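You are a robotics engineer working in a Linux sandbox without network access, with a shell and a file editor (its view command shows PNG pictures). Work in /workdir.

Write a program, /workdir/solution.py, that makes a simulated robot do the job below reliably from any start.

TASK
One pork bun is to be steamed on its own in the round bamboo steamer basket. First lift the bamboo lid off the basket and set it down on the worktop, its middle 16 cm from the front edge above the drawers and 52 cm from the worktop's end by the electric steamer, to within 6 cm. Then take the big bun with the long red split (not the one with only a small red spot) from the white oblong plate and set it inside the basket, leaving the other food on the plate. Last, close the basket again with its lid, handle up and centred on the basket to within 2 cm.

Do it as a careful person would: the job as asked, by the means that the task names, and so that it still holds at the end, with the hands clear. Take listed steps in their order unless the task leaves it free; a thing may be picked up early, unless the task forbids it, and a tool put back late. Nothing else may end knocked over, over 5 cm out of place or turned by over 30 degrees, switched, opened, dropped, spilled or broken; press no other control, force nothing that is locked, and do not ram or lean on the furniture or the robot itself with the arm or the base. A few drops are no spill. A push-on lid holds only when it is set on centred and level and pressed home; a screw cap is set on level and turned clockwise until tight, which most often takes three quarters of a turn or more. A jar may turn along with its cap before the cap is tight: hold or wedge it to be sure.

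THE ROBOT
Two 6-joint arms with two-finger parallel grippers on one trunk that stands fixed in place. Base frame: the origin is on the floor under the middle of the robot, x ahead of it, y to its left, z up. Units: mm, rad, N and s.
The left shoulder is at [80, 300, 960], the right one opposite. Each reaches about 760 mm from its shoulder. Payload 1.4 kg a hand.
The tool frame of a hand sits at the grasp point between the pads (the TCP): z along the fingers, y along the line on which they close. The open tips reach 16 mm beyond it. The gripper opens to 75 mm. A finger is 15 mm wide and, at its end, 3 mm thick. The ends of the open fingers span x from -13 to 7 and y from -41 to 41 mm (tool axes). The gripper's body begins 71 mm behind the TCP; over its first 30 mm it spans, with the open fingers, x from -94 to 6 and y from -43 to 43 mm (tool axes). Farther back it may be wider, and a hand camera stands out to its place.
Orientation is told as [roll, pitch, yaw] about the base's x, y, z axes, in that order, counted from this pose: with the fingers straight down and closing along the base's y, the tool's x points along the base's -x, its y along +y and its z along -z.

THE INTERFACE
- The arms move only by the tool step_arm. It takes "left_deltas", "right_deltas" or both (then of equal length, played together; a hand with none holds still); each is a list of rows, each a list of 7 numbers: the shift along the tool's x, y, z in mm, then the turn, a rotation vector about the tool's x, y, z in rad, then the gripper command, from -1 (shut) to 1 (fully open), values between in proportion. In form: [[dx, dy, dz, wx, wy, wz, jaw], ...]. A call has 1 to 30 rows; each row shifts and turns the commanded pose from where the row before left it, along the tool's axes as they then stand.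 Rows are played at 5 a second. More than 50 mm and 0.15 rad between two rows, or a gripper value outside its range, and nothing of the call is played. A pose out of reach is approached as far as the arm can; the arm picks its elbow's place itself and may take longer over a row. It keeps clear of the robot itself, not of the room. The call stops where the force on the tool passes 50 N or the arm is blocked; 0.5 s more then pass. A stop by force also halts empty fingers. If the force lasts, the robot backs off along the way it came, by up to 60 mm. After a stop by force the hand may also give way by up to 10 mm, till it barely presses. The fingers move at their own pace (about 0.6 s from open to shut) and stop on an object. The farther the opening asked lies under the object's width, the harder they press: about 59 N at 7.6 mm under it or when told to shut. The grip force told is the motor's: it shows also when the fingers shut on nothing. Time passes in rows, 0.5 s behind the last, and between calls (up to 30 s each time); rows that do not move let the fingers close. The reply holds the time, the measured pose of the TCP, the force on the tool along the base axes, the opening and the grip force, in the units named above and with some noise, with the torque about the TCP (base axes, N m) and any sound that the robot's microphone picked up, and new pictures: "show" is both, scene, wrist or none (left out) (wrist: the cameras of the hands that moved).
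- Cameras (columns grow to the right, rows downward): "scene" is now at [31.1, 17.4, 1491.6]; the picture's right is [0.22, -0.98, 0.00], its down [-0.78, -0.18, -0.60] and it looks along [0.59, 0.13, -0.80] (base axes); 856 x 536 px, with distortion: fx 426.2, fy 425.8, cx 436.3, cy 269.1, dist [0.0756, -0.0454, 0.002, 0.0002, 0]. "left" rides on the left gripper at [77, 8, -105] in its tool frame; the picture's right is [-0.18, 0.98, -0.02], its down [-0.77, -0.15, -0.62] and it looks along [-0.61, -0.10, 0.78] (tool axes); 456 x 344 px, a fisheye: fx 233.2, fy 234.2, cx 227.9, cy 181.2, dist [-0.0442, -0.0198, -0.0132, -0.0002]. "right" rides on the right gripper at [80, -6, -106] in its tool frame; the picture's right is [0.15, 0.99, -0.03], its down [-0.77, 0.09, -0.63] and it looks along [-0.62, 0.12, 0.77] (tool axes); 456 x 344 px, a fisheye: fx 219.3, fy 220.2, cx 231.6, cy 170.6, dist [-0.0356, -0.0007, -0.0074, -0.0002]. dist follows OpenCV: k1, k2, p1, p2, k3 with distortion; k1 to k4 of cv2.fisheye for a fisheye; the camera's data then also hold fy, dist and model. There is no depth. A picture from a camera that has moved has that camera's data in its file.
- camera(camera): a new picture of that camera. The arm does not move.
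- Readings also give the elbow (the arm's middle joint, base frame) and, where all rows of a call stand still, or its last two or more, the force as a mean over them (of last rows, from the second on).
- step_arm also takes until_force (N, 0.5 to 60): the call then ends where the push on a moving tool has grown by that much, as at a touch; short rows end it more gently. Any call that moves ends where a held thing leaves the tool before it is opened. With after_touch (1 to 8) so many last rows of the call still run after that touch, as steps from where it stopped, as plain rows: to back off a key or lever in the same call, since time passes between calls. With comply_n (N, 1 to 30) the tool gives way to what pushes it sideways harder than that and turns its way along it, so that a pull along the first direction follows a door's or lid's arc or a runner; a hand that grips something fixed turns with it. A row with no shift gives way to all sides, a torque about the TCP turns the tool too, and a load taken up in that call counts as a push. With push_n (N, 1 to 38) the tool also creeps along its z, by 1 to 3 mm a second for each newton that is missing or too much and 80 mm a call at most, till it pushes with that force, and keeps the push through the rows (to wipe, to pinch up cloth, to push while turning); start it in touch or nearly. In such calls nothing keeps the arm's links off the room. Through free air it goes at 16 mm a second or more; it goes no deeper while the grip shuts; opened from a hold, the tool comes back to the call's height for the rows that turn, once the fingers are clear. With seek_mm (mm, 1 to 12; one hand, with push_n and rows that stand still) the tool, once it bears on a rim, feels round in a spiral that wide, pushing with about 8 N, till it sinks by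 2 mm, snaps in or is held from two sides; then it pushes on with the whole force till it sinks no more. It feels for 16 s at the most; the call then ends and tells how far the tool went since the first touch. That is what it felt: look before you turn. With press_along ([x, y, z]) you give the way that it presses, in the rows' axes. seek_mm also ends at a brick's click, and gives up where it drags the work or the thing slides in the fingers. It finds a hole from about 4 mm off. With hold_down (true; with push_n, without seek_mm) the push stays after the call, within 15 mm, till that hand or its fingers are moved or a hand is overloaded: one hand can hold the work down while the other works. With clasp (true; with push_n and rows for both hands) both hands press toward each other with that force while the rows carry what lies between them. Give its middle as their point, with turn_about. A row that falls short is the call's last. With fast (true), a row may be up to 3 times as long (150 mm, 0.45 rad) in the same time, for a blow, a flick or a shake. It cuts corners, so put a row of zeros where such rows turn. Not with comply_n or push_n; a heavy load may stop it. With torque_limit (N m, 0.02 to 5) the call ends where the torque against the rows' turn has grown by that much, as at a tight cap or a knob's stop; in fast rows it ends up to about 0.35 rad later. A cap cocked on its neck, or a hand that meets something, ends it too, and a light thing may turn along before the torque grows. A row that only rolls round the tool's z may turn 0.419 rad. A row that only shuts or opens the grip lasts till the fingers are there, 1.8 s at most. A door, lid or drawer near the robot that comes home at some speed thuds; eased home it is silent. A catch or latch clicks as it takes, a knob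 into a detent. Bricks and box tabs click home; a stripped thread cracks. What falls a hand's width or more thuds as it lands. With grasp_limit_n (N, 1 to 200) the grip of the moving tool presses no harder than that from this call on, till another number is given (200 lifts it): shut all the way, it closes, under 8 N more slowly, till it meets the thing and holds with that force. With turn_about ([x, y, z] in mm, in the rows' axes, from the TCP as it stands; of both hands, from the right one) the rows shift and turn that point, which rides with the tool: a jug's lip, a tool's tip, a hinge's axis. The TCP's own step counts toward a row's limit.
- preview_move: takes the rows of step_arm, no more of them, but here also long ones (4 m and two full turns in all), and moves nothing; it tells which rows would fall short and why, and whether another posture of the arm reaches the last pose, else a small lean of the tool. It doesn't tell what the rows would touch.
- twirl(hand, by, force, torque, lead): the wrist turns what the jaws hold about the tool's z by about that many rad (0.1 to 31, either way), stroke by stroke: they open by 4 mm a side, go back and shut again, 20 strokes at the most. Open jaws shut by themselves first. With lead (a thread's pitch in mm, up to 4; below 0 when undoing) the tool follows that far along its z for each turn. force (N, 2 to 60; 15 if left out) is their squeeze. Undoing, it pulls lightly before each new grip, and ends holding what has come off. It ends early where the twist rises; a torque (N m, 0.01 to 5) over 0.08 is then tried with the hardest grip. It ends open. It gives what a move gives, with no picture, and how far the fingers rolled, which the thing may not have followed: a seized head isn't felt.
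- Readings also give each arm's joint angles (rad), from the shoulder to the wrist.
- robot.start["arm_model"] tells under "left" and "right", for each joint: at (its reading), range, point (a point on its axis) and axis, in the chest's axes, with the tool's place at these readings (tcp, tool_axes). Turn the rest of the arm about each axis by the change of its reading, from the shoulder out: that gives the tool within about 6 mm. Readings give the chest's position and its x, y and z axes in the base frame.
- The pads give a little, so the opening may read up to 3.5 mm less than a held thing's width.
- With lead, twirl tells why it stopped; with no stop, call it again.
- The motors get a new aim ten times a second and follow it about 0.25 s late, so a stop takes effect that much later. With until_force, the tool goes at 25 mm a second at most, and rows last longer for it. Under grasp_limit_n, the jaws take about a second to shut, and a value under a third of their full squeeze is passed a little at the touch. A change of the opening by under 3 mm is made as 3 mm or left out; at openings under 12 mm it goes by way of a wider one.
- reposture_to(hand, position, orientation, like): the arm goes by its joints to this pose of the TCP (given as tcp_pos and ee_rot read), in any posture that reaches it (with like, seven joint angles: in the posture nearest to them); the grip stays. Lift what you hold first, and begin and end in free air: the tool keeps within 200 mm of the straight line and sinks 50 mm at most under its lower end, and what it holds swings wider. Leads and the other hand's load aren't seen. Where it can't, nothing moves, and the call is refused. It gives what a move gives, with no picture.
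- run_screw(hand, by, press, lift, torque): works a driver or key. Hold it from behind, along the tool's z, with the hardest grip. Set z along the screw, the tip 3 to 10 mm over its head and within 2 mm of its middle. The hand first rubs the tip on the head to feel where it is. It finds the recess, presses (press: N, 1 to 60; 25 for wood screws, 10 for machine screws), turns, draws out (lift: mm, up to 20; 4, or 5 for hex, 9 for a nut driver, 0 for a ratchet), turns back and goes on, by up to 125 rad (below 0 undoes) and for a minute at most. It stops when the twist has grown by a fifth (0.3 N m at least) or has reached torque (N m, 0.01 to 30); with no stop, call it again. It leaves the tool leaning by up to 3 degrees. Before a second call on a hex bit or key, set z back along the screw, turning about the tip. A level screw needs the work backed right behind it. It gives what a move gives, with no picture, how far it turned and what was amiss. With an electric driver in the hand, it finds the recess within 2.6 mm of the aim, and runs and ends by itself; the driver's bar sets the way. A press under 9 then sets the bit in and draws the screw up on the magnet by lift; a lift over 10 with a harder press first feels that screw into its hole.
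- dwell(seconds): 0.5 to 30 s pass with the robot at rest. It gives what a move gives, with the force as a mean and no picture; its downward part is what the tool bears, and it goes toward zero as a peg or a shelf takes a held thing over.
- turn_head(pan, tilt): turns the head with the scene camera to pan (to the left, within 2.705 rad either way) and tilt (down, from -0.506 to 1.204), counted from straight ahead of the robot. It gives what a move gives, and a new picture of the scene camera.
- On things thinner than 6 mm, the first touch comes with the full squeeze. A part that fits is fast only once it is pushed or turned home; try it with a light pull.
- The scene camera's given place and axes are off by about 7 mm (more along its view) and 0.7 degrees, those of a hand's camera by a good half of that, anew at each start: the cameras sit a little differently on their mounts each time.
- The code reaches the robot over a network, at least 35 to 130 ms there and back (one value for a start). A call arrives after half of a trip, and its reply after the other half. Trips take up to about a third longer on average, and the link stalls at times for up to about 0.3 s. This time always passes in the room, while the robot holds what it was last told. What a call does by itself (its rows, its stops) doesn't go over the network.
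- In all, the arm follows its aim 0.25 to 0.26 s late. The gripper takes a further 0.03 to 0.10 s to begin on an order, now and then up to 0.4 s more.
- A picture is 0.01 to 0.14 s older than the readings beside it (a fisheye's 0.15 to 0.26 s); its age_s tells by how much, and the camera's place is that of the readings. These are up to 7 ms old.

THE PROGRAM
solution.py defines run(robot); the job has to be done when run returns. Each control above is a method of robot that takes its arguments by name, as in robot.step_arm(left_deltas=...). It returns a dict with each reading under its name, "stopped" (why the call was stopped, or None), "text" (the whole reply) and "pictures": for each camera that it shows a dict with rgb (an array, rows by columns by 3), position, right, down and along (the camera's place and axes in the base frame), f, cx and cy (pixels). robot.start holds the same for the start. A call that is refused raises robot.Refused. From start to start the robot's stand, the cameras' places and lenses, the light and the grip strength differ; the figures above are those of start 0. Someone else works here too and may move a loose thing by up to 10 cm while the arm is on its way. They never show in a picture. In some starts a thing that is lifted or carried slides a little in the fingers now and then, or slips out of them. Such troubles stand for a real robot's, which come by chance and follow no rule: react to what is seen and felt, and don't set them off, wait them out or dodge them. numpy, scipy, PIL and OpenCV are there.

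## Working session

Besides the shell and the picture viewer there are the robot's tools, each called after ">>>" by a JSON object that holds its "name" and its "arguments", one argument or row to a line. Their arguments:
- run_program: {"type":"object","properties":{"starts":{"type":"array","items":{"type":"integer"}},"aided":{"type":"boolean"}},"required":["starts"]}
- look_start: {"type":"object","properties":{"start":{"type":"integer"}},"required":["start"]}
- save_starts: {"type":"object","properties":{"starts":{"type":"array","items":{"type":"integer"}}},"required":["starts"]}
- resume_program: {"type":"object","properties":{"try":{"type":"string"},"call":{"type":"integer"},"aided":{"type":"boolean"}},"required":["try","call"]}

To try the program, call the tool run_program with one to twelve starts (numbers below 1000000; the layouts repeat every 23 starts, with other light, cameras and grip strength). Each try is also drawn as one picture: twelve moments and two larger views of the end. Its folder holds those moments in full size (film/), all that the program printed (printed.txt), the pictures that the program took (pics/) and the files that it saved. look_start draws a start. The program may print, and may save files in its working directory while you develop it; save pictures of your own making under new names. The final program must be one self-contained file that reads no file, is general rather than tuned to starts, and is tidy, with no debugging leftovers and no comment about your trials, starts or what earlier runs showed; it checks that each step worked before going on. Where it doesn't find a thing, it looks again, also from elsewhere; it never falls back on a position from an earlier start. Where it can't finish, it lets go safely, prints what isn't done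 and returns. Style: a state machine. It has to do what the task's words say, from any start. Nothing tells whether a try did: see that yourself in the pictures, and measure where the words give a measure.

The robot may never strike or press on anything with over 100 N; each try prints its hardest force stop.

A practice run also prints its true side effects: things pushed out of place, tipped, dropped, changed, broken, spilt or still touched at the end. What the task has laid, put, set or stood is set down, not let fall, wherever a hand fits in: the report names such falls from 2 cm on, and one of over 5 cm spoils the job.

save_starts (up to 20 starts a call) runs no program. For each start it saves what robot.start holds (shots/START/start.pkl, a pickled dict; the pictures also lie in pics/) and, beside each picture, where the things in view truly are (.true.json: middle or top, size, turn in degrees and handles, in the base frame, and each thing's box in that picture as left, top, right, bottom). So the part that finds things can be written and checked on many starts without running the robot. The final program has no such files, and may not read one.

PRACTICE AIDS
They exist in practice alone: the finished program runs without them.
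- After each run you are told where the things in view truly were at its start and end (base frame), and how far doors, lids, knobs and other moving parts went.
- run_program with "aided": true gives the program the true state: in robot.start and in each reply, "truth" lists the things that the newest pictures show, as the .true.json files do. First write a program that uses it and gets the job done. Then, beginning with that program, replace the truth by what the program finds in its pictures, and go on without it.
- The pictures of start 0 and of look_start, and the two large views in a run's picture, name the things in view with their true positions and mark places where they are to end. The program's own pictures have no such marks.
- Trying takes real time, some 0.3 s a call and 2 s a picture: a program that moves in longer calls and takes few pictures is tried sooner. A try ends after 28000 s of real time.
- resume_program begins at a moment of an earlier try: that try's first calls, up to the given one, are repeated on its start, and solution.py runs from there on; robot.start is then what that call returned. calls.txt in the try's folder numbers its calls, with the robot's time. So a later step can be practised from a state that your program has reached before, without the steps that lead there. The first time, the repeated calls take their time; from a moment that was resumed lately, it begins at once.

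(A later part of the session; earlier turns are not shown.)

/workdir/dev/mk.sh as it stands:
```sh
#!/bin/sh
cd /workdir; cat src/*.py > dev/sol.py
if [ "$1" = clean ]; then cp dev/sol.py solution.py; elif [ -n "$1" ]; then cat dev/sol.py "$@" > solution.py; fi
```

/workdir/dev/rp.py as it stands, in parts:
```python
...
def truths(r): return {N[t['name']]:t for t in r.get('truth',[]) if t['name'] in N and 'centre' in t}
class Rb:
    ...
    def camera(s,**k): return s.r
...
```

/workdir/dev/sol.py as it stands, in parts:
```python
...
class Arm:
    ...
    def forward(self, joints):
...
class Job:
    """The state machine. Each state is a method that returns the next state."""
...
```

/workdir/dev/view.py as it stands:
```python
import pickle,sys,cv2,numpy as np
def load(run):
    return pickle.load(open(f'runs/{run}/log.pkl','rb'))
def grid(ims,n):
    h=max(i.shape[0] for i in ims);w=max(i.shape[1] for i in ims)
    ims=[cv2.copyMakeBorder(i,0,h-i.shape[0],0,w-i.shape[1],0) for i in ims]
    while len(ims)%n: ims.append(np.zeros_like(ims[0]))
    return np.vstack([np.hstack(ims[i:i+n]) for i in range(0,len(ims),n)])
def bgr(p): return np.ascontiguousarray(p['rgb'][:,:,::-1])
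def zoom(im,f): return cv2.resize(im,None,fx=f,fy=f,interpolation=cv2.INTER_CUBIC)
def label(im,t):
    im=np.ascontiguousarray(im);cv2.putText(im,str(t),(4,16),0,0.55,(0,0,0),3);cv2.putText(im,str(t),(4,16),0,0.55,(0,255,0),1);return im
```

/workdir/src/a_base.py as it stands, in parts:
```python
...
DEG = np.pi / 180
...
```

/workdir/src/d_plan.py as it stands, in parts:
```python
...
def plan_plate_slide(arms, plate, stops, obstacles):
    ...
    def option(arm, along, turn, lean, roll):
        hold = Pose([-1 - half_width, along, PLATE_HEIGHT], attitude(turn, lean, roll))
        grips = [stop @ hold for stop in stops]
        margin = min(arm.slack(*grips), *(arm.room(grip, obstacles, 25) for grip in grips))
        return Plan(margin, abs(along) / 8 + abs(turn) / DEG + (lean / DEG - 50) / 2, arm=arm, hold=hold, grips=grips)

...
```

```bash
cd /workdir && cat src/b_vision.py
```

```text
# ---------------------------------------------------------------- seeing

class View:
    """One picture with its camera, split into layers that bear changes of light and colour."""

    def __init__(self, picture):
        axes = np.array([picture['right'], picture['down'], picture['along']]).T
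        self.camera = Pose(picture['position'], Rotation.from_matrix(axes).as_matrix())
        self.focal = np.array([picture['f'], picture.get('fy', picture['f'])])
        self.middle = np.array([picture['cx'], picture['cy']])
        self.dist = np.array(picture.get('dist', np.zeros(5)), float)
        self.fisheye = picture.get('model') == 'fisheye'
        rgb = cv2.GaussianBlur(picture['rgb'].astype(np.float32), (0, 0), 0.7)
        grey = rgb.mean(2)
        plain = (grey > np.median(grey) * 0.8) & (rgb.max(2) < 250)
        red, green, blue = np.moveaxis(rgb / np.median(rgb[plain] / grey[plain, None], 0), 2, 0)
        self.layers = {
            'light': np.log(grey + 20),
            'straw': ((red + green) / 2 - blue) / (np.maximum(red, green) + 40),
            'red': (red - green - np.abs(green - blue)) / (grey + 40),
        }
        self.hidden = np.zeros(grey.shape, np.uint8)
        if self.fisheye:
            self.hidden[ndimage.minimum_filter(grey, 11) < 10] = 1

    def project(self, points):
        x, y, z = np.moveaxis(self.camera.inverse() @ points, -1, 0)
        k = self.dist
        if self.fisheye:
            off = np.hypot(x, y) + 1e-9
            angle = np.minimum(np.arctan2(off, z), 1.35)
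            gain = angle * np.polyval([*k[::-1], 1], angle ** 2) / off
            return np.stack([x * gain, y * gain], -1) * self.focal + self.middle
        x, y = x / np.maximum(z, 1), y / np.maximum(z, 1)
        r2 = np.minimum(x * x + y * y, 2.2)
        gain = np.polyval([k[4], k[1], k[0], 1], r2)
        bent = [x * gain + 2 * k[2] * x * y + k[3] * (r2 + 2 * x * x),
                y * gain + 2 * k[3] * x * y + k[2] * (r2 + 2 * y * y)]
        return np.stack(bent, -1) * self.focal + self.middle

    def along_sight(self, place, z):
        """The place at height z that the camera sees in line with the given one."""
        sight = place - self.camera.p
        return self.camera.p + sight * (z - self.camera.p[2]) / sight[2]

    def sample(self, layer, pixels):
        return ndimage.map_coordinates(self.layers[layer], np.moveaxis(pixels, -1, 0)[::-1], order=1, mode='nearest')

    def shows(self, pixels):
        return ndimage.map_coordinates(self.hidden, np.moveaxis(pixels, -1, 0)[::-1], order=0, cval=1) == 0

    def without(self, *bodies, margin=3):
        """This view less what convex bodies cover, each given by its points."""
        view = copy(self)
        view.hidden = self.hidden.copy()
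        for points in bodies:
            hull = self.project(Body(points).outline(self.camera.p)).astype(np.int32)
            cv2.fillPoly(view.hidden, [hull], 1)
            cv2.polylines(view.hidden, [hull], True, 1, 2 * margin)
        return view

    def trace(self, points):
        """Pixels of closed outlines, and their outward normals."""
        pixels = self.project(points)
        tangent = unit(np.roll(pixels, -1, -2) - np.roll(pixels, 1, -2))
        return pixels, tangent[..., ::-1] * [1, -1]

    def drop(self, body, pixels, normals, width):
        """How far the layer drops across an outline, in units of the body's contrast."""
        inner, outer = (pixels + way * (width + 1.2 * body.ridge) * normals for way in (-1, 1))
        within, beyond = self.sample(body.layer, inner), self.sample(body.layer, outer)
        fall = within - beyond
        if body.ridge:
            fall = self.sample(body.layer, pixels) - (within + beyond) / 2 - np.abs(fall) / 5
        return fall / body.contrast * (self.shows(inner) & self.shows(outer))

    def likeness(self, body, poses, width):
        """For each of many nearby poses, how well the body's outline lies on edges."""
        outline = body.outline(poses[0].inverse() @ self.camera.p, 60)
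        pixels, normals = self.trace(np.array([pose @ outline for pose in poses]))
        return np.tanh(self.drop(body, pixels, normals, width) / 3).mean(1)


class Fit:
    """The values for which a body at pose_of(values) lies best on the edges of a picture.

    guess and covariance tell what is known beforehand. Afterwards `match` is the share of the
    visible outline that lies on an edge, and `seen` the share of the outline that is visible.
    """

    def __init__(self, view, body, pose_of, guess, covariance, tries=600):
        self.view, self.body, self.pose_of = view, body, pose_of
        self.guess, self.trust = np.array(guess, float), np.linalg.inv(covariance)
        starts = np.random.default_rng(0).multivariate_normal(self.guess, covariance, tries)
        starts[0] = self.guess
        order = np.argsort(-view.likeness(body, [pose_of(start) for start in starts], 4))
        results = [self.refine(starts[i]) for i in {0, *order[:3]}]
        self.score, self.match, self.seen, self.values, self.covariance = max(results, key=lambda result: result[0])
        self.pose = pose_of(self.values)

    def refine(self, values):
        view, body = self.view, self.body
        for reach in (9, 6, 4, 3, 3):
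            pose = self.pose_of(values)
            outline = body.outline(pose.inverse() @ view.camera.p)
            pixels, normals = view.trace(pose @ outline)
            offsets = np.arange(-reach, reach + 0.1, 0.25)
            drops = view.drop(body, pixels + offsets[:, None, None] * normals, normals, 1.2)
            miss, found = offsets[drops.argmax(0)], (drops.max(0) > 1) & view.shows(pixels)
            slope = np.stack([((view.project(self.pose_of(values + nudge) @ outline) - pixels) * normals).sum(1)
                              for nudge in 1e-4 * np.eye(len(values))], 1) / 1e-4
            rest = miss
            for _ in range(4):
                weighted = slope.T * found / (1 + (2 * rest / reach) ** 2) ** 2 / 4
                trust = self.trust + weighted @ slope
                step = np.linalg.solve(trust, weighted @ miss - self.trust @ (values - self.guess))
                rest = miss - slope @ step
            values = values + step
        visible = view.shows(pixels)
        match = (found & (np.abs(rest) < 1.5)).sum() / max(visible.sum(), 1)
        score = (found * np.exp(-rest ** 2 / 2)).sum() - (values - self.guess) @ self.trust @ (values - self.guess) / 2
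        return score, match, visible.mean(), values, np.linalg.inv(trust)

    def holds(self, match=0.6, seen=0.25):
        return self.match >= match and self.seen >= seen


def best_of(fits):
    return max(fits, key=lambda fit: fit.score, default=None)


def spread(*sigmas):
    return np.diag(np.square(sigmas))


def fit_level(view, body, guess, shift, rise=0.01, turn=1e-3, tries=600):
    """Fit a body that stands level near the pose guess."""
    return Fit(view, body, lambda v: level(v[:3], v[3]), [*guess.p, guess.yaw], spread(shift, shift, rise, turn), tries)


def patches(mask, places, least):
    """The places of each connected patch of a mask with at least so many cells, largest first."""
    labels, count = ndimage.label(mask)
    sizes = np.bincount(labels.ravel(), minlength=count + 1)[1:]
    return [places[labels == i + 1] for i in np.argsort(-sizes) if sizes[i] >= least]


def bamboo_patches(view, z):
    """Middles, at height z, of the straw-coloured patches that are about as big as the basket."""
    places = grid(np.arange(150, 1100, 5.0), np.arange(-900, 900, 5.0)) + z * UP
    pixels = view.project(places)
    mask = (view.sample('straw', pixels) > 0.17) & view.shows(pixels)
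    mask = ndimage.binary_opening(ndimage.binary_fill_holes(mask), iterations=5)
    return [patch.mean(0) for patch in patches(mask, places, 700) if len(patch) < 5000]


def find_closed_basket(view, rough_height):
    """The closed basket; its known size gives its distance and so the height of the worktop."""
    fits = [fit_level(view, CLOSED_BASKET, level(view.along_sight(middle, z + 50) - 50 * UP), 12, 20)
            for middle in bamboo_patches(view, rough_height) for z in rough_height + np.arange(-160, 81, 60)]
    best = best_of(fits)
    if best is None or not best.holds(0.7, 0.8):
        raise Setback('the closed basket is not in sight')
    return fit_level(view, CLOSED_BASKET, best.pose, 200, 200, tries=1).pose


def brightening(light, axis, contrast=0.015):
    """From -1 to 1, how sharply it gets lighter along an axis."""
    return np.tanh(ndimage.gaussian_filter1d(light, 0.6, axis, order=1) / contrast)


def find_worktop(view, basket):
    """The worktop's front left corner, with x toward the wall and y toward the left.

    The worktop's end shows against the darker floor, and that edge stops at the front.
    """
    depth, across = np.arange(-420.0, 40, 2), np.arange(BAMBOO_RADIUS, 520, 2.0)

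    def light(yaw, xs, ys):
        return view.sample('light', view.project(level(basket.p, yaw) @ grid(xs, ys)))

    found = []
    for yaw in np.arange(-25, 25.1, 0.5) * DEG:
        front = brightening(light(yaw, depth[depth < -BAMBOO_RADIUS], np.arange(-450.0, 100, 10)), 0).mean(1)
        end = -brightening(light(yaw, depth[depth > -140], across), 1, 0.05).mean(0)
        found.append((np.abs(front).max() + end.max(), end.max(), yaw, across[end.argmax()]))
    _, strength, yaw, y = max(found)
    edge = -brightening(light(yaw, depth, y + np.arange(-4, 5, 2.0)), 1, 0.05).min(1)
    x = depth[np.cumsum(edge - strength * 0.7).argmin()]
    if strength < 0.4 or not view.shows(view.project(level(basket.p, yaw) @ [[x - 20, y + 20, 0]])).all():
        raise Setback("the worktop's corner is not in sight")
    return level(basket.p, yaw) @ Pose([x, y, 0])


def fit_plate(view, guess, shift, turn, stretch):
    """Fit the plate near the pose guess, whose x and y axes are stretched to the plate's size."""
    def pose_of(v):
        return Pose(guess.p + [v[0], v[1], 0], turned(v[2] * UP) @ guess.R * [1 + v[3], 1 + v[4], 1])

    return Fit(view, PLATE, pose_of, np.zeros(5), spread(shift, shift, turn, stretch, stretch))


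def find_plate(view, worktop):
    """The oblong plate, with x across it and away from the worktop's front."""
    cell, found = 3.0, []
    halves = np.round(PLATE_HALF / cell).astype(int)
    for yaw in worktop.yaw + np.arange(-90, 90, 4) * DEG:
        places = level(worktop @ [300, -550, 0], yaw) @ grid(*[np.arange(-500, 500, cell)] * 2)
        light, sides = view.sample('light', view.project(places + PLATE_HEIGHT * UP)), []
        for axis, slack in enumerate((3, 5)):
            ridge = np.tanh(-ndimage.gaussian_filter1d(light, 1.0, axis, order=2) / 0.01)
            line = ndimage.maximum_filter1d(ndimage.uniform_filter1d(ridge, int(1.4 * halves[1 - axis]), 1 - axis), slack, axis)
            sides += [np.roll(line, way * halves[axis], axis) for way in (1, -1)]
        score = ndimage.gaussian_filter(np.mean(sides, 0), 1)
        peaks = (score == ndimage.maximum_filter(score, 9)) & (score > 0.3)
        found += [(value, level(place, yaw)) for value, place in zip(score[peaks], places[peaks])]
    guesses = []
    for _, pose in sorted(found, key=lambda entry: -entry[0]):
        if len(guesses) < 10 and all(apart(pose.p, other.p) > 20 for other in guesses):
            guesses.append(pose)
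    fit = best_of(fit_plate(view, guess, 6, 2 * DEG, 0.03) for guess in guesses)
    if fit is None or not fit.holds(0.8, 0.7):
        raise Setback('the plate is not in sight')
    return fit.pose


def red_marks(view, places):
    """Middle, length and strength of the thin dark red marks on a 1 mm grid of places."""
    pixels = view.project(places)
    red = ndimage.gaussian_filter(view.sample('red', pixels), 1.5)
    red = np.minimum(ndimage.white_tophat(red, 21), np.maximum(red - np.percentile(red, 60), 0))
    strength = np.sqrt(red * ndimage.black_tophat(view.sample('light', pixels), 21)) * view.shows(pixels)
    for peak in np.argwhere((strength == ndimage.maximum_filter(strength, 31)) & (strength > 0.1)):
        labels, _ = ndimage.label(strength > 0.5 * strength[tuple(peak)])
        mark = places[labels == labels[tuple(peak)]]
        if len(mark) > 10:
            yield mark.mean(0), np.sqrt(16 * np.linalg.eigvalsh(np.cov(mark.T))[-1]), strength[tuple(peak)]


def fit_bun(view, near, reach):
    """Where, within reach of a place and level with it, edges best form a bun's outline, and how well."""
    offsets = grid(*[np.arange(-reach, reach + 1, 1.0 + reach // 40)] * 2)
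    pixels, normals = view.trace(near + offsets[:, :, None] + BUN.outline(view.camera.p - near, 60))
    across, along = (view.drop(BUN, pixels, way, 1.1) for way in (normals, normals[..., ::-1] * [1, -1]))
    score = (across ** 2 - along ** 2) / (across ** 2 + along ** 2 + 1) + 0.5 * np.tanh(across / 1.5)
    score = ndimage.gaussian_filter(score.mean(2), 1.5) - (np.linalg.norm(offsets, axis=2) > reach)
    return near + offsets.reshape(-1, 3)[score.argmax()], score.max()


def find_split_bun(view, floor):
    """The bun with a long red split, and no mere spot, over a 1 mm grid of places on its support."""
    top = (BUN_HEIGHT - 5) * UP
    found = [(*fit_bun(view, middle - top, 22), strength) for middle, length, strength in red_marks(view, floor + top)
             if BUN_RADIUS / 2 < length < 2 * BUN_RADIUS and strength > 0.15]
    found = [(score * strength, place) for place, score, strength in found if score > 0.55]
    return max(found, key=lambda entry: entry[0])[1] if found else None


def find_bun_on_bamboo(view, middle, radius):
    """The bun as a pale patch on the straw-coloured disc round middle."""
    offsets = grid(*[np.arange(-radius, radius, 2.0)] * 2)
    pixels = view.project(middle + offsets + BUN_HEIGHT * 0.6 * UP)
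    straw = ndimage.gaussian_filter(view.sample('straw', pixels), 2)
    within = view.shows(pixels) & (np.linalg.norm(offsets, axis=2) < radius)
    pale = within & (straw < 0.7 * np.median(straw))
    found = patches(ndimage.binary_opening(pale, iterations=6), middle + offsets, 250)
    return found[0].mean(0) if found else None


def find_basket_and_lid(view, last):
    """The basket, which stood at `last`, and its lid, which is on it or beside it."""
    z = last.p[2]
    spots = [Pose(middle).at_height(z) for middle in bamboo_patches(view, z + 35) if apart(middle, last.p) < 600]
    closed = best_of(fit_level(view, CLOSED_BASKET, spot, 12) for spot in spots)
    baskets, lids = ([fit_level(view, body, spot, 12) for spot in spots] for body in (BASKET, LID))
    pairs = [(basket, lid) for basket, lid in product(baskets, lids)
             if apart(basket.pose.p, lid.pose.p) > 1.9 * BAMBOO_RADIUS and basket.holds() and lid.holds()]
    if pairs:
        basket, lid = max(pairs, key=lambda pair: pair[0].score + pair[1].score)
        return basket.pose, lid.pose
    if closed is None or not closed.holds(0.4):
        raise Setback('the basket and its lid are not both in sight')
    lid = fit_level(view, LID, closed.pose + LID_SEAT * UP, 8)
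    basket = fit_level(view.without(lid.pose @ LID.points), BASKET, closed.pose, 8)
    return basket.pose, lid.pose


def handle_yaw(view, lid):
    """The heading of the strap handle: the one along which the lid's middle is most streaked."""
    strap = grid(np.arange(-16.0, 17), np.arange(-16.0, 17)) + (HANDLE_TOP - 4) * UP

    def streak(yaw):
        light = view.sample('light', view.project(level(lid.p, yaw) @ strap))
        return ndimage.gaussian_filter1d(light.mean(0), 2.5, order=1).std()

    return max(np.arange(-90, 90, 2) * DEG, key=streak)
```

```bash
cd /workdir && sed -i 's/arm=arm, hold=hold, grips=grips)/arm=arm, hold=hold, grip=grips[0])/' src/d_plan.py && cat dev/dbg.py && cat dev/o.sh && ls runs/019_start16 | head -30 && dev/o.sh runs/019_start16 | head -150
```

```text
# ======== debug wrapper
import sys, pickle, time, functools
np.set_printoptions(precision=1, suppress=True, linewidth=220)
_D = dict(n=0, t=0, truth={}, fits=[], ims=[], log=[], job=None)
_N = {'oblong dumpling plate': 'P', 'split pork bun': 'B', 'bamboo basket lid': 'D', 'bamboo steamer': 'K'}
class _Robot:
    def __init__(s, r): s.r = r; s.start = r.start; s.Refused = r.Refused
    def __getattr__(s, k):
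        f = getattr(s.r, k)
        def g(**kw):
            _D['n'] += 1
            r = f(**kw); _D['t'] = r.get('t', _D['t'])
            if r.get('pictures'):
                _D['truth'] = {_N[t['name']]: t for t in r.get('truth', []) if t['name'] in _N and 'centre' in t}
                _D['log'].append((_D['n'], r)); _D['pic'] = list(r['pictures'].values())[0]
            ex = [f'{a}={r[a]}' for a in r if 'sound' in a or 'reach' in a]
            if r.get('stopped') or ex: _p('  !!', k, r.get('stopped'), ex)
            return r
        return g
def _p(*a): print(f"[{_D['n']} {_D['t']:.0f}s]", *a)
def _wrap(cls, name, after=None, before=None):
    f = getattr(cls, name)
    @functools.wraps(f)
    def g(s, *a, **k):
        if before: before(s, *a)
        try: r = f(s, *a, **k)
        except Setback:
            if name == 'watch_lid': _shot('watch fail', _D['fits'][-1:])
            raise
        if after: after(s, r, *a)
        return r
    setattr(cls, name, g)
def _draw(im, view, body, pose, col):
    px = view.project(pose @ body.outline(pose.inverse() @ view.camera.p))
    for p, ok in zip(px, view.shows(px)):
        cv2.circle(im, tuple(int(x) for x in np.round(p)), 0, col if ok else (0, 255, 0), -1)
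def _shot(tag, fits):
    im = np.ascontiguousarray(_D['pic']['rgb'][:, :, ::-1])
    for f in fits: _draw(im, f.view, f.body, f.pose, (255, 0, 0))
    im = np.ascontiguousarray(im[::-1, ::-1])
    for c, w in (((0, 0, 0), 3), ((0, 255, 0), 1)): cv2.putText(im, f"{_D['n']} {tag}", (4, 16), 0, 0.5, c, w)
    cv2.imwrite(f"h{_D['n']:03d}.png", im)
def _bn(b): return next(k for k, v in globals().items() if v is b)
def _sight(a, r, view, body, *_):
    f = _D['fits'][-1]; d = f.values - f.guess
    _p('  sight', a.side[0], _bn(body), r, '%.2f %.2f chi %.1f' % (f.match, f.seen, d @ f.trust @ d), 'd', a.true_pose(f.values).p - a.true_pose(f.guess).p, 'err', a.error[:6] / DEG, a.error[6:])
    _shot(_bn(body), [f])
def _tilt(R): return np.array([-R[1, 2], R[0, 2]]) / DEG
def _watch(a, r, basket, guess):
    f = _D['fits'][-1]; T = _D['truth']
    tr = (np.array(T['D']['centre']) - T['K']['centre'], T['D'].get('tilt')) if 'D' in T and 'K' in T else ''
    _p('  watch %.2f %.2f' % (f.match, f.seen), 'guess', guess.p - basket.p, 'seen', r.p - basket.p, _tilt(r.R), 'true', tr); _shot('watch', _D['fits'][-2:])
def _took(j, r, view):
    W = j.worktop.inverse()
    _p('  basket', W @ j.basket.p, 'lid', W @ j.lid.p, _tilt(j.lid.R), 'strap %.0f' % (j.strap / DEG), 'plate', (W @ j.plate.p)[:2], '%.1f' % ((j.plate.yaw - j.worktop.yaw) / DEG), 'bun', j.bun_inside or W @ j.bun)
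    if _D['truth']: _p('  truth', *[f"{k} {W @ t['centre']} y{t.get('yaw')} t{t.get('tilt', '')}" for k, t in _D['truth'].items()])
_wrap(Fit, '__init__', lambda s, r, *a: _D['fits'].append(s))
_wrap(Arm, 'sight', _sight); _wrap(Arm, 'watch_lid', _watch); _wrap(Job, 'take_in', _took)
_wrap(Arm, 'touch_down', lambda a, r, t, *_: _p('  touch', a.side[0], r, a.pose.p - t.p))
_wrap(Arm, 'settle', lambda a, r, t, *_: np.linalg.norm(a.pose.p - t.p) > 2 and _p('  settle', a.side[0], a.pose.p - t.p, 'slack %.0f' % a.slack(t)))
_wrap(Arm, 'mount_error', lambda a, r, *_: _p('  mount', a.side[0], r, ['%.2f' % f.match for f in _D['fits'][-2:]]))
_wrap(Arm, 'grip', lambda a, r, o, *_: _p('  grip', a.side[0], o, a.opening, a.squeeze))
for _k in 'take_plate take_lid lay_lid seat_lid take_bun place_bun recover finish'.split():
    _wrap(Job, _k, before=lambda j, k=_k: _p(k.upper()))
def _plan(name):
    f = globals()[name]
    def g(*a):
        p = f(*a); _p('  ' + name, p.arm.side, 'm %.0f' % p.margin, *['%s m%.0f y%.0f l%.0f' % (k, q.margin, q.yaw / DEG, np.arccos(-q.grip.R[2, 2]) / DEG) for k, q in vars(p).items() if isinstance(q, Plan)]); return p
    globals()[name] = g
for _k in 'plan_lid_move plan_bun_move plan_plate_slide'.split(): _plan(_k)
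_CT = []
_wrap(Arm, 'follow', lambda a, r, path: _CT.append((_D['n'], a.side, sys._getframe(3).f_code.co_name, a._b, np.array(path), a.inverse(a.aim)[0], a.joints, a.friction, a.sag, a.holding)), lambda a, path: setattr(a, '_b', a.joints))
def _spy(a, o, *_):
    if o == BUN_FREE and 'truth' in a.robot.start:
        a.robot.camera(camera='scene'); T = _D['truth']; _p('  spy', a.opening, a.squeeze, *[(k, t['centre']) for k, t in T.items() if k in 'BK'])
_wrap(Arm, 'grip', None, _spy)
def run(robot):
    out = sys.stdout; sys.stdout = open('out.txt', 'w')
    try:
        _D['log'].append((0, robot.start)); j = Job(_Robot(robot)); j.run()
    finally:
        sys.stdout.flush(); sys.stdout = out; pickle.dump(_D['log'], open('log.pkl', 'wb')); pickle.dump(_CT, open('ct.pkl', 'wb'))
    print(dict(j.attempts)); print(''.join(l for l in open('out.txt') if l[0] != '[')[:600])
#!/bin/sh
# usage: o.sh run from to
awk -v a=${2:-0} -v b=${3:-9999} '{if(substr($1,1,1)=="["){n=substr($1,2)+0}; if(n>=a&&n<=b)print}' /workdir/runs/$1/out.txt | sed 's/ err .*//; s/  */ /g; s/yNone t//; s/ [0-9]*s\]/]/; s/\[ /[/g' | grep -v 'grip . [0-9.]* [0-9.]* 0.0' | cut -c1-200
calls.txt
ct.pkl
film
film.png
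h009.png
h013.png
h016.png
h045.png
h049.png
h052.png
h083.png
h086.png
h089.png
h092.png
log.pkl
out.txt
pics
printed.txt
solution.pyawk: fatal: cannot open file `/workdir/runs/runs/019_start16/out.txt' for reading: No such file or directory
```

```bash
cd /workdir && dev/o.sh 019_start16 | head -150
```

```text
[6] basket [165.9 -247.5 0. ] lid [168.1 -247.5 63.5] [-0. 0.] strap 88 plate [378.4 -437.9] 2.3 bun [348.8 -392.1 6. ]
[6] truth D [162.5 -233.5 101.7] y-91.0 t0 B [340.8 -375.9 35.7]  K [162.5 -233.5 48.7] y-91.0 t0
[6] plan_bun_move right m 11 take m11 y-5 l51 leave m14 y46 l36
[6] TAKE_LID
[6] plan_lid_move left m 43 take m43 y268 l50 leave m46 y-50 l50
[9] mount l [0. 0. 0.] ['0.64', '0.41']
[9] sight l CLOSED_BASKET True 0.93 0.87 chi 3.0 d [10.1 -15.3 -3.8]
[10] grip l 50 50.2 0.1
[13] sight l CLOSED_BASKET True 0.75 0.92 chi 5.6 d [-5.6 -12.4 -4.5]
[16] sight l CLOSED_BASKET True 0.85 0.73 chi 3.4 d [-2.3 2.4 0.3]
[27] touch l None [0.3 -1.9 -1.4]
[29] grip l 0 7.3 45.8
take_lid: the left hand does not get to its place
[35] RECOVER
[37] grip l 22.3 22.4 0.1
[42] basket [164.2 -247.3 0. ] lid [167.8 -247.5 63.5] [-0. 0.] strap -88 plate [378.4 -438. ] 2.3 bun [348.6 -392.2 6. ]
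[42] truth D [163.5 -233.5 105.7] y-90.0 t3 B [340.8 -375.9 35.7]  K [160.5 -232.5 48.7] y-91.0 t0
[42] plan_bun_move right m 12 take m12 y-5 l51 leave m14 y46 l36
[42] TAKE_LID
[42] plan_lid_move left m 30 take m30 y-88 l50 leave m43 y-50 l50
[45] mount l [-6.3 1.1 7.5] ['0.64', '0.60']
[45] sight l CLOSED_BASKET True 0.76 0.79 chi 4.7 d [4. 4.8 -3.2]
[49] sight l CLOSED_BASKET True 0.70 0.78 chi 2.6 d [-4. 1.5 -2.2]
[52] sight l CLOSED_BASKET True 0.73 0.68 chi 1.2 d [1.3 2.6 0.2]
[60] touch l None [1. -1.4 -1.8]
[62] grip l 0 7.3 43.5
[64] LAY_LID
[74] touch l None [0.3 -1.7 1.3]
[80] basket [163.3 -247.3 0. ] lid [161.3 -525.2 0. ] [-0. 0.] strap -46 plate [378.4 -438. ] 2.4 bun [348.5 -392.3 6. ]
[80] truth D [153.9 -509.6 38.7] y-49.0 t0 B [340.8 -375.9 35.7]  K [159.5 -232.5 48.7] y-90.0 t0
[80] TAKE_BUN
[80] plan_bun_move right m 14 take m14 y1 l51 leave m14 y46 l36
[83] mount r [0.4 -1.9 3.3] ['0.69', '0.58']
[83] sight r BASKET True 0.99 0.79 chi 4.5 d [-2.3 -20. -19.9]
[86] sight r BASKET True 0.97 0.72 chi 1.6 d [5.7 -3.2 -2.8]
[89] sight r PLATE True 0.96 1.00 chi 4.4 d [1.5 3.3 2.3]
[92] sight r PLATE True 0.91 1.00 chi 0.2 d [0.9 0.9 0.3]
[93] grip r 72 71.9 0.1
[99] settle r [-1. -0.7 1.9] slack 13
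[102] grip r 49 49.2 1.2
[103] PLACE_BUN
[111] settle r [-0.9 -1. -3. ] slack 18
[112] spy 48.8 0.6 ('B', [441.0, 106.0, 971.0]) ('K', [391.0, 209.0, 942.0])
look: the split bun is not in sight
look: the split bun is not in sight
look: the split bun is not in sight
look: the split bun is not in sight
look: the split bun is not in sight
[126] FINISH
```

View /workdir/runs/019_start16/film.png

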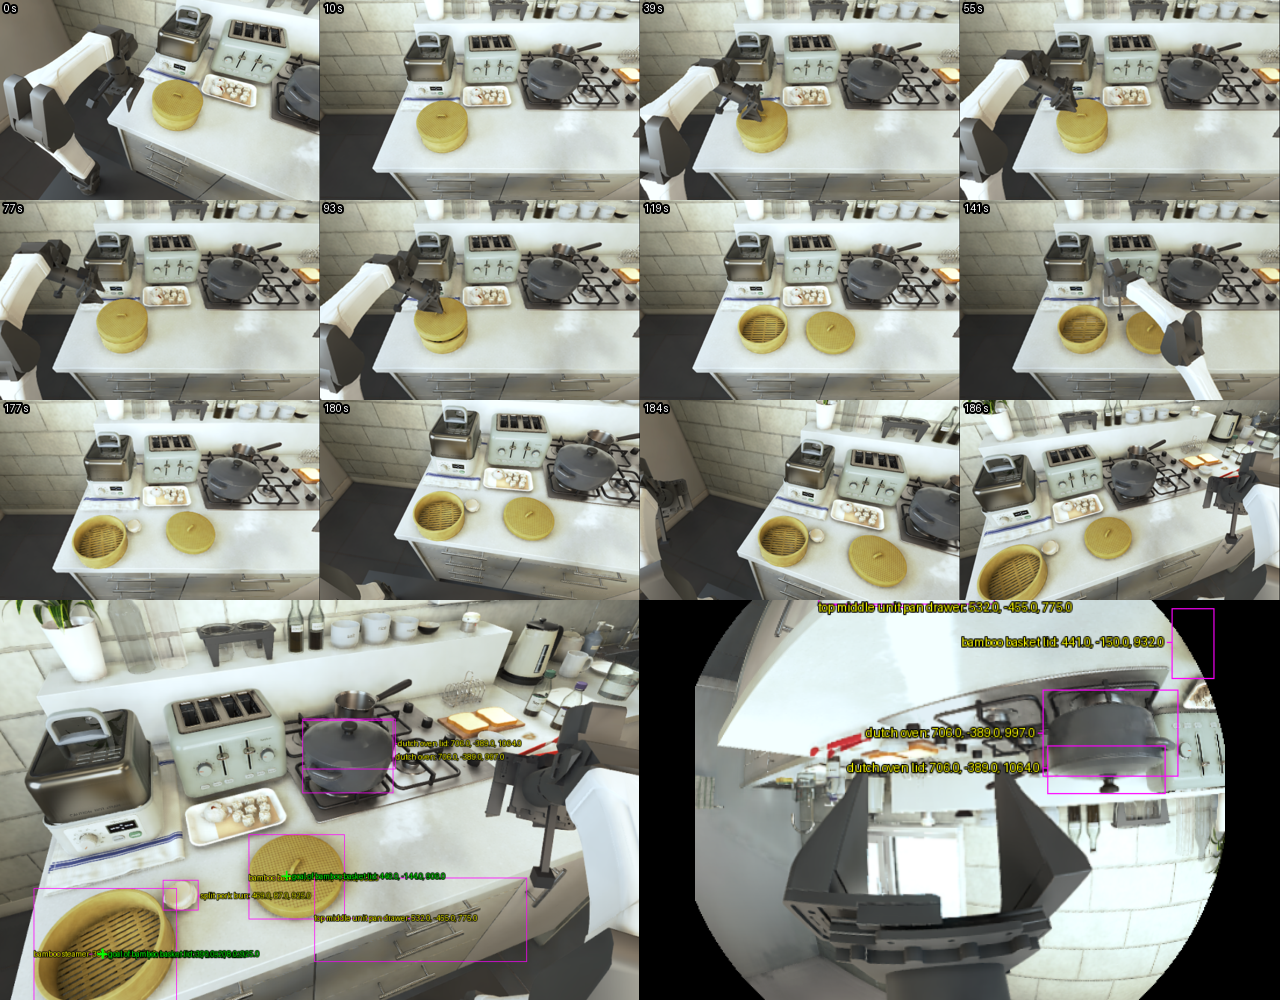

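```bash
cd /workdir && sed -n 100,116p runs/019_start16/calls.txt | cut -c1-220; ls runs/019_start16/film runs/019_start16/pics; cat dev/rp.py; cat runs/019_start16/printed.txt | head -30; grep sight runs/019_start16/out.txt | tail -4
```

```text
100 147.8 s step_arm
101 148.8 s step_arm
102 151.4 s step_arm
103 152.8 s step_arm
104 154.8 s step_arm
105 157.4 s step_arm
106 160.7 s step_arm
107 162.1 s step_arm
108 163.1 s step_arm
109 163.9 s step_arm
110 164.7 s step_arm
111 165.5 s step_arm
112 165.6 s camera
113 167.1 s step_arm
114 169.5 s step_arm
115 171.1 s step_arm
116 177.1 s step_arm
runs/019_start16/film:
00_0s.png
01_10s.png
02_39s.png
03_55s.png
04_77s.png
05_93s.png
06_119s.png
07_141s.png
08_177s.png
09_180s.png
10_184s.png
11_186s.png

runs/019_start16/pics:
000_left.json
000_left.png
000_right.json
000_right.png
000_scene.json
000_scene.png
006_scene.json
006_scene.png
007_scene.json
007_scene.png
011_left.json
011_left.png
016_left.json
016_left.png
019_left.json
019_left.png
051_scene.json
051_scene.png
055_left.json
055_left.png
060_left.json
060_left.png
063_left.json
063_left.png
097_scene.json
097_scene.png
101_right.json
101_right.png
104_right.json
104_right.png
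108_right.json
108_right.png
111_right.json
111_right.png
134_scene.json
134_scene.png
141_scene.json
141_scene.png
142_scene.json
142_scene.png
143_scene.json
143_scene.png
144_scene.json
144_scene.png
145_scene.json
145_scene.png
146_scene.json
146_scene.png
147_scene.json
147_scene.png
148_scene.json
148_scene.png
149_scene.json
149_scene.png
import sys,re;sys.path.insert(0,'dev')
import sol
from sol import *
import view as V
np.set_printoptions(precision=1,suppress=True,linewidth=200)
FITS=[]
_old=Fit.__init__
def _init(s,*a,**k): _old(s,*a,**k);FITS.append(s)
Fit.__init__=_init
N={'oblong dumpling plate':'P','split pork bun':'B','bamboo basket lid':'D','bamboo steamer':'K','round pork bun':'R'}
def truths(r): return {N[t['name']]:t for t in r.get('truth',[]) if t['name'] in N and 'centre' in t}
class Rb:
    def step_arm(s,**k): return s.r
    def camera(s,**k): return s.r
def draw(im,view,body,pose,col,Z=1,o=(0,0)):
    px=view.project(pose@body.outline(pose.inverse()@view.camera.p))
    for p,ok in zip(px,view.shows(px)):
        if ok: cv2.circle(im,tuple(int(x) for x in (p-o+.5)*Z),int(Z>2),col,-1)
def replay(run):
    """yields n, job, reply, arm (None for head), body name, state"""
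    L=V.load(run);rb=Rb();rb.start=L[0][1];j=Job(rb);tag={};st=None;op={'l':75,'r':75};ops={}
    for l in open(f'runs/{run}/out.txt'):
        m=re.match(r'\[(\d+) \d+s\] ([A-Z_]+)$',l)
        if m: st=m[2]
        m=re.match(r'\[(\d+) .*?sight (.) (\w+)',l)
        if m: tag[int(m[1])]=(j.arms[m[2]=='r'],m[3],st);ops[int(m[1])]=op[m[2]]
        m=re.match(r'\[(\d+) .*?grip (.) \S+ (\S+)',l)
        if m: op[m[2]]=float(m[3])
        m=re.match(r'\[(\d+) \d+s\]\s+basket',l)
        if m: tag[int(m[1])]=(None,'head',st)
    for n,r in L[1:]:
        if n not in tag:
            if 'scene' in r['pictures'] and n>10: tag[n]=(None,'headfail',st)
            else: continue
        a=tag[n][0]
        if a:
            st0=L[0][1];a.take(st0);mt=a.read.inverse()@View(st0['pictures'][a.side]).camera;rd=View(r['pictures'][a.side]).camera@mt.inverse()
            r={a.side+'_tcp_pos':rd.p,a.side+'_ee_rot':Rotation.from_matrix(rd.R@FINGERS_DOWN).as_euler('xyz'),a.side+'_grip_width':ops[n],**r}
        rb.r=dict(r,stopped=None);yield (n,j,r,*tag[n])
{'take_lid': 2, 'recover': 1, 'take_bun': 1}
take_lid: the left hand does not get to its place
look: the split bun is not in sight
look: the split bun is not in sight
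look: the split bun is not in sight
look: the split bun is not in sight
look: the split bun is not in sight

look: the split bun is not in sight
look: the split bun is not in sight
look: the split bun is not in sight
look: the split bun is not in sight
```

View /workdir/runs/019_start16/pics/134_scene.png

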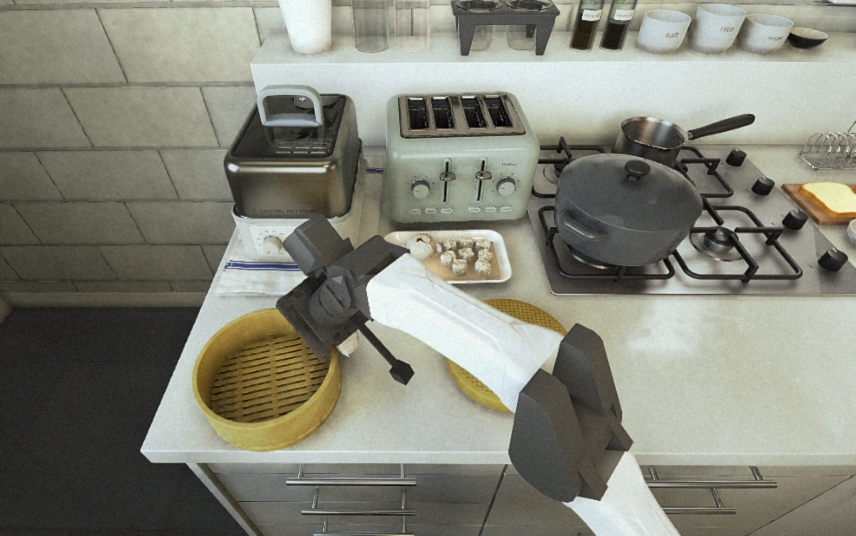

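```bash
cd /workdir && dev/mk.sh && cat > tmp/c16.py <<'E'
import sys,pickle;sys.path.insert(0,'dev')
from rp import *
run='019_start16'
L=V.load(run);rb=Rb();rb.start=L[0][1];j=Job(rb);a=j.arms[1]
CT=pickle.load(open(f'runs/{run}/ct.pkl','rb'))
for l in open(f'runs/{run}/out.txt'):
    if 'sight r' in l: print(l.strip()[:200])
for n,side,who,b,path,aim,jt,fr,sag,hold in CT:
    if (side=='right' and 98<n<117) or (side=='left' and 26<n<37):
        a=j.arms[side=='right']
        print(n,who,len(path),'tgt',a.forward(path[-1]).p,'got',a.forward(jt).p,'jerr',(jt-path[-1])/DEG,'sag',sag/DEG,hold)
for n,r in L:
    if 78<n<120: print(n,{k:t['centre'] for k,t in truths(r).items()})
E
python3 tmp/c16.py
```

```text
[83 127s]   sight r BASKET True 0.99 0.79 chi 4.5 d [ -2.3 -20.  -19.9] err [-0.7  0.4  0.7  1.9 -1.2  2. ] [-1.4 -8.6 -9.9]
[86 132s]   sight r BASKET True 0.97 0.72 chi 1.6 d [ 5.7 -3.2 -2.8] err [-1.2  0.6  0.8  1.3 -0.3  1.2] [  1.  -12.  -11.9]
[89 135s]   sight r PLATE True 0.96 1.00 chi 4.4 d [1.5 3.3 2.3] err [-0.7  0.4  0.7  1.2  0.8 -1.1] [  5.5 -13.7 -11.1]
[92 137s]   sight r PLATE True 0.91 1.00 chi 0.2 d [0.9 0.9 0.3] err [-0.7  0.4  0.7  1.   0.8 -1.3] [  6.  -13.6 -11.5]
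27 touch_down 1 tgt [ 453.7  136.7 1017.5] got [ 454.2  134.8 1020. ] jerr [-0.1 -0.4  0.3 -0.6 -0.5 -0. ] sag [-0.1  0.  -0.3 -0.4  0.1 -0.2] False
28 take_lid 1 tgt [ 454.2  134.8 1021.5] got [ 453.2  135.3 1020.8] jerr [ 0.   0.1 -0.   0.4  0.  -0. ] sag [-0.1  0.  -0.3 -0.4  0.1 -0.2] False
30 settle 5 tgt [ 453.3  135.7 1052.7] got [ 462.4  137.3 1046.2] jerr [-0.   0.3  0.7 -2.5  1.3  0.1] sag [-0.1  0.  -0.3 -0.4  0.1 -0.2] True
31 settle 2 tgt [ 453.3  135.7 1052.7] got [ 463.6  136.1 1051.5] jerr [ 0.1  0.2 -0.1 -2.4  0.5  0.1] sag [-0.1  0.  -0.6 -0.4 -0.3 -0.2] True
32 settle 2 tgt [ 453.3  135.7 1052.7] got [ 462.1  134.6 1052.1] jerr [-0.1  0.2 -0.3 -2.1  0.5 -0.1] sag [-0.3  0.  -0.7 -0.4 -0.5 -0.2] True
33 settle 2 tgt [ 453.3  135.7 1052.7] got [ 461.8  133.4 1052.9] jerr [-0.1 -0.1  0.3 -2.6 -0.2 -0.2] sag [-0.2  0.  -0.3 -0.6 -0.5 -0.2] True
34 settle 2 tgt [ 453.3  135.7 1052.7] got [ 463.8  133.4 1052.5] jerr [-0.1 -0.1  0.4 -3.2 -0.  -0.2] sag [-0.2 -0.1 -0.5 -0.3 -0.7 -0.1] True
35 settle 2 tgt [ 453.3  135.7 1052.7] got [ 463.8  133.9 1054.6] jerr [ 0.   0.2 -0.6 -2.4 -0.   0.1] sag [-0.2 -0.1 -0.9  0.2 -0.8 -0.1] True
36 recover 3 tgt [ 453.2  135.7 1020.7] got [ 456.3  134.8 1026. ] jerr [-0.  -0.9  0.2 -1.3 -0.1 -0.2] sag [-0.2 -0.3 -0.6 -0.2 -0.8 -0. ] True
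99 settle 1 tgt [619.1 -13.2 980.4] got [618.  -13.9 982.2] jerr [ 0.   0.1 -0.7  0.9 -0.1  0. ] sag [-0.1 -0.2 -0.2  0.2  0.   0. ] False
100 settle 7 tgt [629.6 -12.7 942.5] got [630.4 -12.4 949.1] jerr [-0.  -0.1 -1.   0.7 -0.1  0.4] sag [-0.1 -0.2  0.5 -0.4  0.   0. ] False
101 settle 2 tgt [629.6 -12.7 942.5] got [629.7 -12.6 941.6] jerr [ 0.1  0.2 -0.3  0.1 -0.2 -0. ] sag [-0.1 -0.1  1.  -0.8  0.1  0. ] False
103 carry 4 tgt [625.6 -15.2 995.1] got [625.3 -15.6 995.4] jerr [-0.1 -0.1  0.1  0.1  0.2 -0. ] sag [-0.1 -0.3  1.2 -0.9  0.1 -0.1] True
104 carry 7 tgt [ 547.    37.7 1031.8] got [ 547.6   35.5 1026.7] jerr [-0.3 -0.1  1.1 -0.4  0.3 -0.1] sag [-0.1 -0.3  1.2 -0.9  0.1 -0.1] True
105 carry 10 tgt [ 429.9  118.1 1030.5] got [ 432.1  117.4 1027.9] jerr [-0.1  0.5 -0.4  0.1 -0.3 -0.1] sag [-0.1 -0.3  1.2 -0.9  0.1 -0.1] True
106 settle 13 tgt [447.9 137.8 956. ] got [452.  144.9 973.4] jerr [-0.  -1.3  0.  -2.2  0.6  0.1] sag [-0.1 -0.3  1.2 -0.9  0.1 -0.1] True
107 settle 4 tgt [447.9 137.8 956. ] got [450.8 143.8 962. ] jerr [-0.  -0.6  0.7 -2.3  0.6  0.2] sag [-0.1  0.4  1.2  0.2 -0.1 -0.3] False
108 settle 2 tgt [447.9 137.8 956. ] got [449.1 141.  957.9] jerr [ 0.1  0.3 -0.7 -0.3  0.   0.2] sag [-0.1  0.8  0.7  0.2 -0.1 -0.3] False
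109 settle 1 tgt [447.9 137.8 956. ] got [447.6 134.5 955.2] jerr [-0.2  0.2 -0.6  1.2 -0.1 -0.2] sag [-0.1  0.7  1.   1.1 -0.3 -0.3] True
110 settle 1 tgt [447.9 137.8 956. ] got [447.  137.  954.2] jerr [ 0.  -0.1  0.5 -0.1  0.  -0.1] sag [ 0.   0.7  1.   0.7 -0.3 -0.4] True
111 settle 1 tgt [447.9 137.8 956. ] got [447.  136.9 952.9] jerr [ 0.   0.3 -0.2  0.5 -0.1 -0. ] sag [ 0.   0.7  1.1  0.8 -0.3 -0.3] True
114 place_bun 9 tgt [ 429.9  118.1 1030.5] got [ 430.2  116.4 1017.5] jerr [-0.1  0.4  1.8 -0.5 -0.  -0.5] sag [ 0.   0.2  1.2  0.3 -0.2 -0.3] False
115 rise_to 5 tgt [ 401.1   84.7 1076.7] got [ 400.7   82.7 1061.5] jerr [-0.1  0.6  1.7  0.1  0.  -0.1] sag [ 0.   0.2  1.2  0.3 -0.2 -0.3] False
116 park 27 tgt [ 296.8 -516.7 1103.3] got [ 297.6 -514.6 1104.8] jerr [ 0.4 -0.3 -0.   0.  -0.  -0. ] sag [0. 0. 0. 0. 0. 0.] False
80 {'D': [441.0, -150.0, 932.0], 'B': [629.0, -18.0, 929.0], 'K': [449.0, 127.0, 942.0]}
83 {'D': [441.0, -150.0, 932.0], 'B': [629.0, -18.0, 929.0], 'K': [449.0, 127.0, 942.0], 'P': [661.0, -66.0, 917.0], 'R': [687.0, -20.0, 927.0]}
86 {'D': [441.0, -150.0, 932.0], 'B': [629.0, -18.0, 929.0], 'K': [449.0, 127.0, 942.0], 'R': [687.0, -20.0, 927.0], 'P': [661.0, -66.0, 917.0]}
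89 {'D': [441.0, -150.0, 932.0], 'B': [629.0, -18.0, 929.0], 'K': [449.0, 127.0, 942.0], 'P': [661.0, -66.0, 917.0], 'R': [687.0, -20.0, 927.0]}
92 {'D': [441.0, -150.0, 932.0], 'B': [629.0, -18.0, 929.0], 'K': [449.0, 127.0, 942.0], 'P': [661.0, -66.0, 917.0], 'R': [687.0, -20.0, 927.0]}
112 {'D': [441.0, -150.0, 932.0], 'B': [441.0, 106.0, 971.0], 'K': [391.0, 209.0, 942.0], 'R': [688.0, -20.0, 928.0], 'P': [662.0, -65.0, 917.0]}
118 {'D': [441.0, -150.0, 932.0], 'B': [469.0, 87.0, 925.0], 'K': [390.0, 208.0, 942.0]}
119 {'D': [441.0, -150.0, 932.0], 'B': [469.0, 87.0, 925.0], 'K': [390.0, 208.0, 942.0]}
```

```bash
cd /workdir && cat > solution.py <<'E'
def run(robot):
    r = robot.camera(camera='scene')
    print([(t['name'][:14], t['centre']) for t in r.get('truth', []) if t['name'] in ('bamboo steamer', 'split pork bun')])
    raise SystemError('probe only')
E
```

```text
(no output)
```

>>> {"name": "resume_program", "arguments": {
  "try": "019_start16",
  "call": 104,
  "aided": true
}}

```text
start 16: the program crashed; ended at 155 s after 1 calls; force stops 0; side effects: pork bun is still touched; picture: runs/020_start16/film.png
truly, at the start (base frame, mm): bamboo basket lid middle [452.0, 126.0, 995.0], turned -91.0 degrees; front worktop strip top [423.0, -453.0, 906.0], turned -91.0 degrees; split pork bun middle [629.0, -18.0, 929.0]; bamboo steamer middle [452.0, 126.0, 942.0], turned -91.0 degrees; steamer timer knob middle [633.0, 249.0, 979.0], turned to 0.0 degrees (shut 0.0, open 270.0); keep-warm button middle [640.0, 196.0, 961.0], slid to -0.0 (shut 0.0, open 2.0); start button middle [639.0, 161.0, 961.0], slid to -0.0 (shut 0.0, open 2.0); top middle unit pan drawer middle [532.0, -455.0, 775.0], slid to 0.0 (shut 0.0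, open 475.0); top left unit drawer middle [539.0, 95.0, 776.0], slid to 0.0 (shut 0.0, open 475.0)
truly, at the end (base frame, mm): bamboo basket lid middle [441.0, -150.0, 932.0], turned -49.0 degrees; front worktop strip top [423.0, -453.0, 906.0], turned -91.0 degrees; split pork bun middle [547.0, 28.0, 1015.0]; bamboo steamer top [449.0, 127.0, 922.0], turned -90.0 degrees; bamboo steamer middle [449.0, 127.0, 942.0], turned -90.0 degrees; start button middle [639.0, 161.0, 961.0], slid to -0.0 (shut 0.0, open 2.0); shumai dumpling middle [630.0, -91.0, 923.0]; shumai dumpling middle [654.0, -70.0, 923.0]; round pork bun middle [688.0, -20.0, 928.0]; oblong dumpling plate middle [662.0, -65.0, 917.0], turned -89.0 degrees; baking paper middle [659.0, -88.0, 913.0], its own corners [[605.0, -11.0, 915.0], [608.0, -167.0, 917.0], [713.0, -164.0, 915.0], [711.0, -9.0, 912.0]], 100% lying open; shumai dumpling middle [661.0, -104.0, 924.0]; keep-warm button middle [640.0, 196.0, 961.0], slid to -0.0 (shut 0.0, open 2.0); shumai dumpling middle [693.0, -75.0, 922.0]; shumai dumpling middle [629.0, -132.0, 923.0]; left browning dial middle [753.0, -19.0, 1014.0], turned to 48.0 degrees (shut 0.0, open 240.0)
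truly, parts that move: steamer timer knob turns from 0 (shut) to 270 (open) degrees: 0 at the start, 0 to 0 on the way, 0 at the end; keep-warm button slides from 0 (shut) to 2 (open) mm: -0 at the start, -0 to -0 on the way, -0 at the end; start button slides from 0 (shut) to 2 (open) mm: -0 at the start, -0 to -0 on the way, -0 at the end; top middle unit pan drawer slides from 0 (shut) to 475 (open) mm: 0 at the start, 0 to 0 on the way, 0 at the end; top left unit drawer slides from 0 (shut) to 475 (open) mm: 0 at the start, 0 to 0 on the way, 0 at the end; left browning dial turns from 0 (shut) to 240 (open) degrees: 48 at the start, 48 to 48 on the way, 48 at the end; left reheat button slides from 0 (shut) to 2 (open) mm: -0 at the start, -0 to -0 on the way, -0 at the end; right browning dial turns from 0 (shut) to 240 (open) degrees: 48 at the start, 48 to 48 on the way, 48 at the end
Traceback (most recent call last):
  File "solution.py", line 3, in run
    print([(t['name'][:14], t['centre']) for t in r.get('truth', []) if t['name'] in ('bamboo steamer', 'split pork bun')])
                            ~^^^^^^^^^^
KeyError: 'centre'
```

>>> {"name": "resume_program", "arguments": {
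  "try": "019_start16",
  "call": 105,
  "aided": true
}}

```text
start 16: the program crashed; ended at 158 s after 1 calls; force stops 0; side effects: pork bun is still touched; picture: runs/021_start16/film.png
truly, at the start (base frame, mm): bamboo basket lid middle [452.0, 126.0, 995.0], turned -91.0 degrees; front worktop strip top [423.0, -453.0, 906.0], turned -91.0 degrees; split pork bun middle [629.0, -18.0, 929.0]; bamboo steamer middle [452.0, 126.0, 942.0], turned -91.0 degrees; steamer timer knob middle [633.0, 249.0, 979.0], turned to 0.0 degrees (shut 0.0, open 270.0); keep-warm button middle [640.0, 196.0, 961.0], slid to -0.0 (shut 0.0, open 2.0); start button middle [639.0, 161.0, 961.0], slid to -0.0 (shut 0.0, open 2.0); top middle unit pan drawer middle [532.0, -455.0, 775.0], slid to 0.0 (shut 0.0, open 475.0); top left unit drawer middle [539.0, 95.0, 776.0], slid to 0.0 (shut 0.0, open 475.0)
truly, at the end (base frame, mm): bamboo basket lid middle [441.0, -150.0, 932.0], turned -49.0 degrees; front worktop strip top [423.0, -453.0, 906.0], turned -91.0 degrees; split pork bun middle [432.0, 106.0, 1016.0]; bamboo steamer top [424.0, 210.0, 922.0], turned -91.0 degrees; bamboo steamer middle [424.0, 210.0, 942.0], turned -91.0 degrees; start button middle [639.0, 161.0, 961.0], slid to -0.0 (shut 0.0, open 2.0); keep-warm button middle [640.0, 196.0, 961.0], slid to -0.0 (shut 0.0, open 2.0); steamer timer knob middle [633.0, 249.0, 979.0], turned to 0.0 degrees (shut 0.0, open 270.0); top left unit drawer middle [539.0, 95.0, 776.0], slid to 0.0 (shut 0.0, open 475.0); shumai dumpling middle [654.0, -70.0, 923.0]; round pork bun middle [688.0, -20.0, 928.0]; oblong dumpling plate middle [662.0, -65.0, 917.0], turned -89.0 degrees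; baking paper middle [659.0, -88.0, 913.0], its own corners [[605.0, -11.0, 915.0], [608.0, -167.0, 917.0], [713.0, -164.0, 915.0], [711.0, -9.0, 912.0]], 100% lying open; shumai dumpling middle [629.0, -132.0, 923.0]; shumai dumpling middle [661.0, -104.0, 924.0]; shumai dumpling middle [693.0, -75.0, 922.0]
truly, parts that move: steamer timer knob turns from 0 (shut) to 270 (open) degrees: 0 at the start, 0 to 0 on the way, 0 at the end; keep-warm button slides from 0 (shut) to 2 (open) mm: -0 at the start, -0 to -0 on the way, -0 at the end; start button slides from 0 (shut) to 2 (open) mm: -0 at the start, -0 to -0 on the way, -0 at the end; top middle unit pan drawer slides from 0 (shut) to 475 (open) mm: 0 at the start, 0 to 0 on the way, 0 at the end; top left unit drawer slides from 0 (shut) to 475 (open) mm: 0 at the start, 0 to 0 on the way, 0 at the end
Traceback (most recent call last):
  File "solution.py", line 3, in run
    print([(t['name'][:14], t['centre']) for t in r.get('truth', []) if t['name'] in ('bamboo steamer', 'split pork bun')])
                            ~^^^^^^^^^^
KeyError: 'centre'
```

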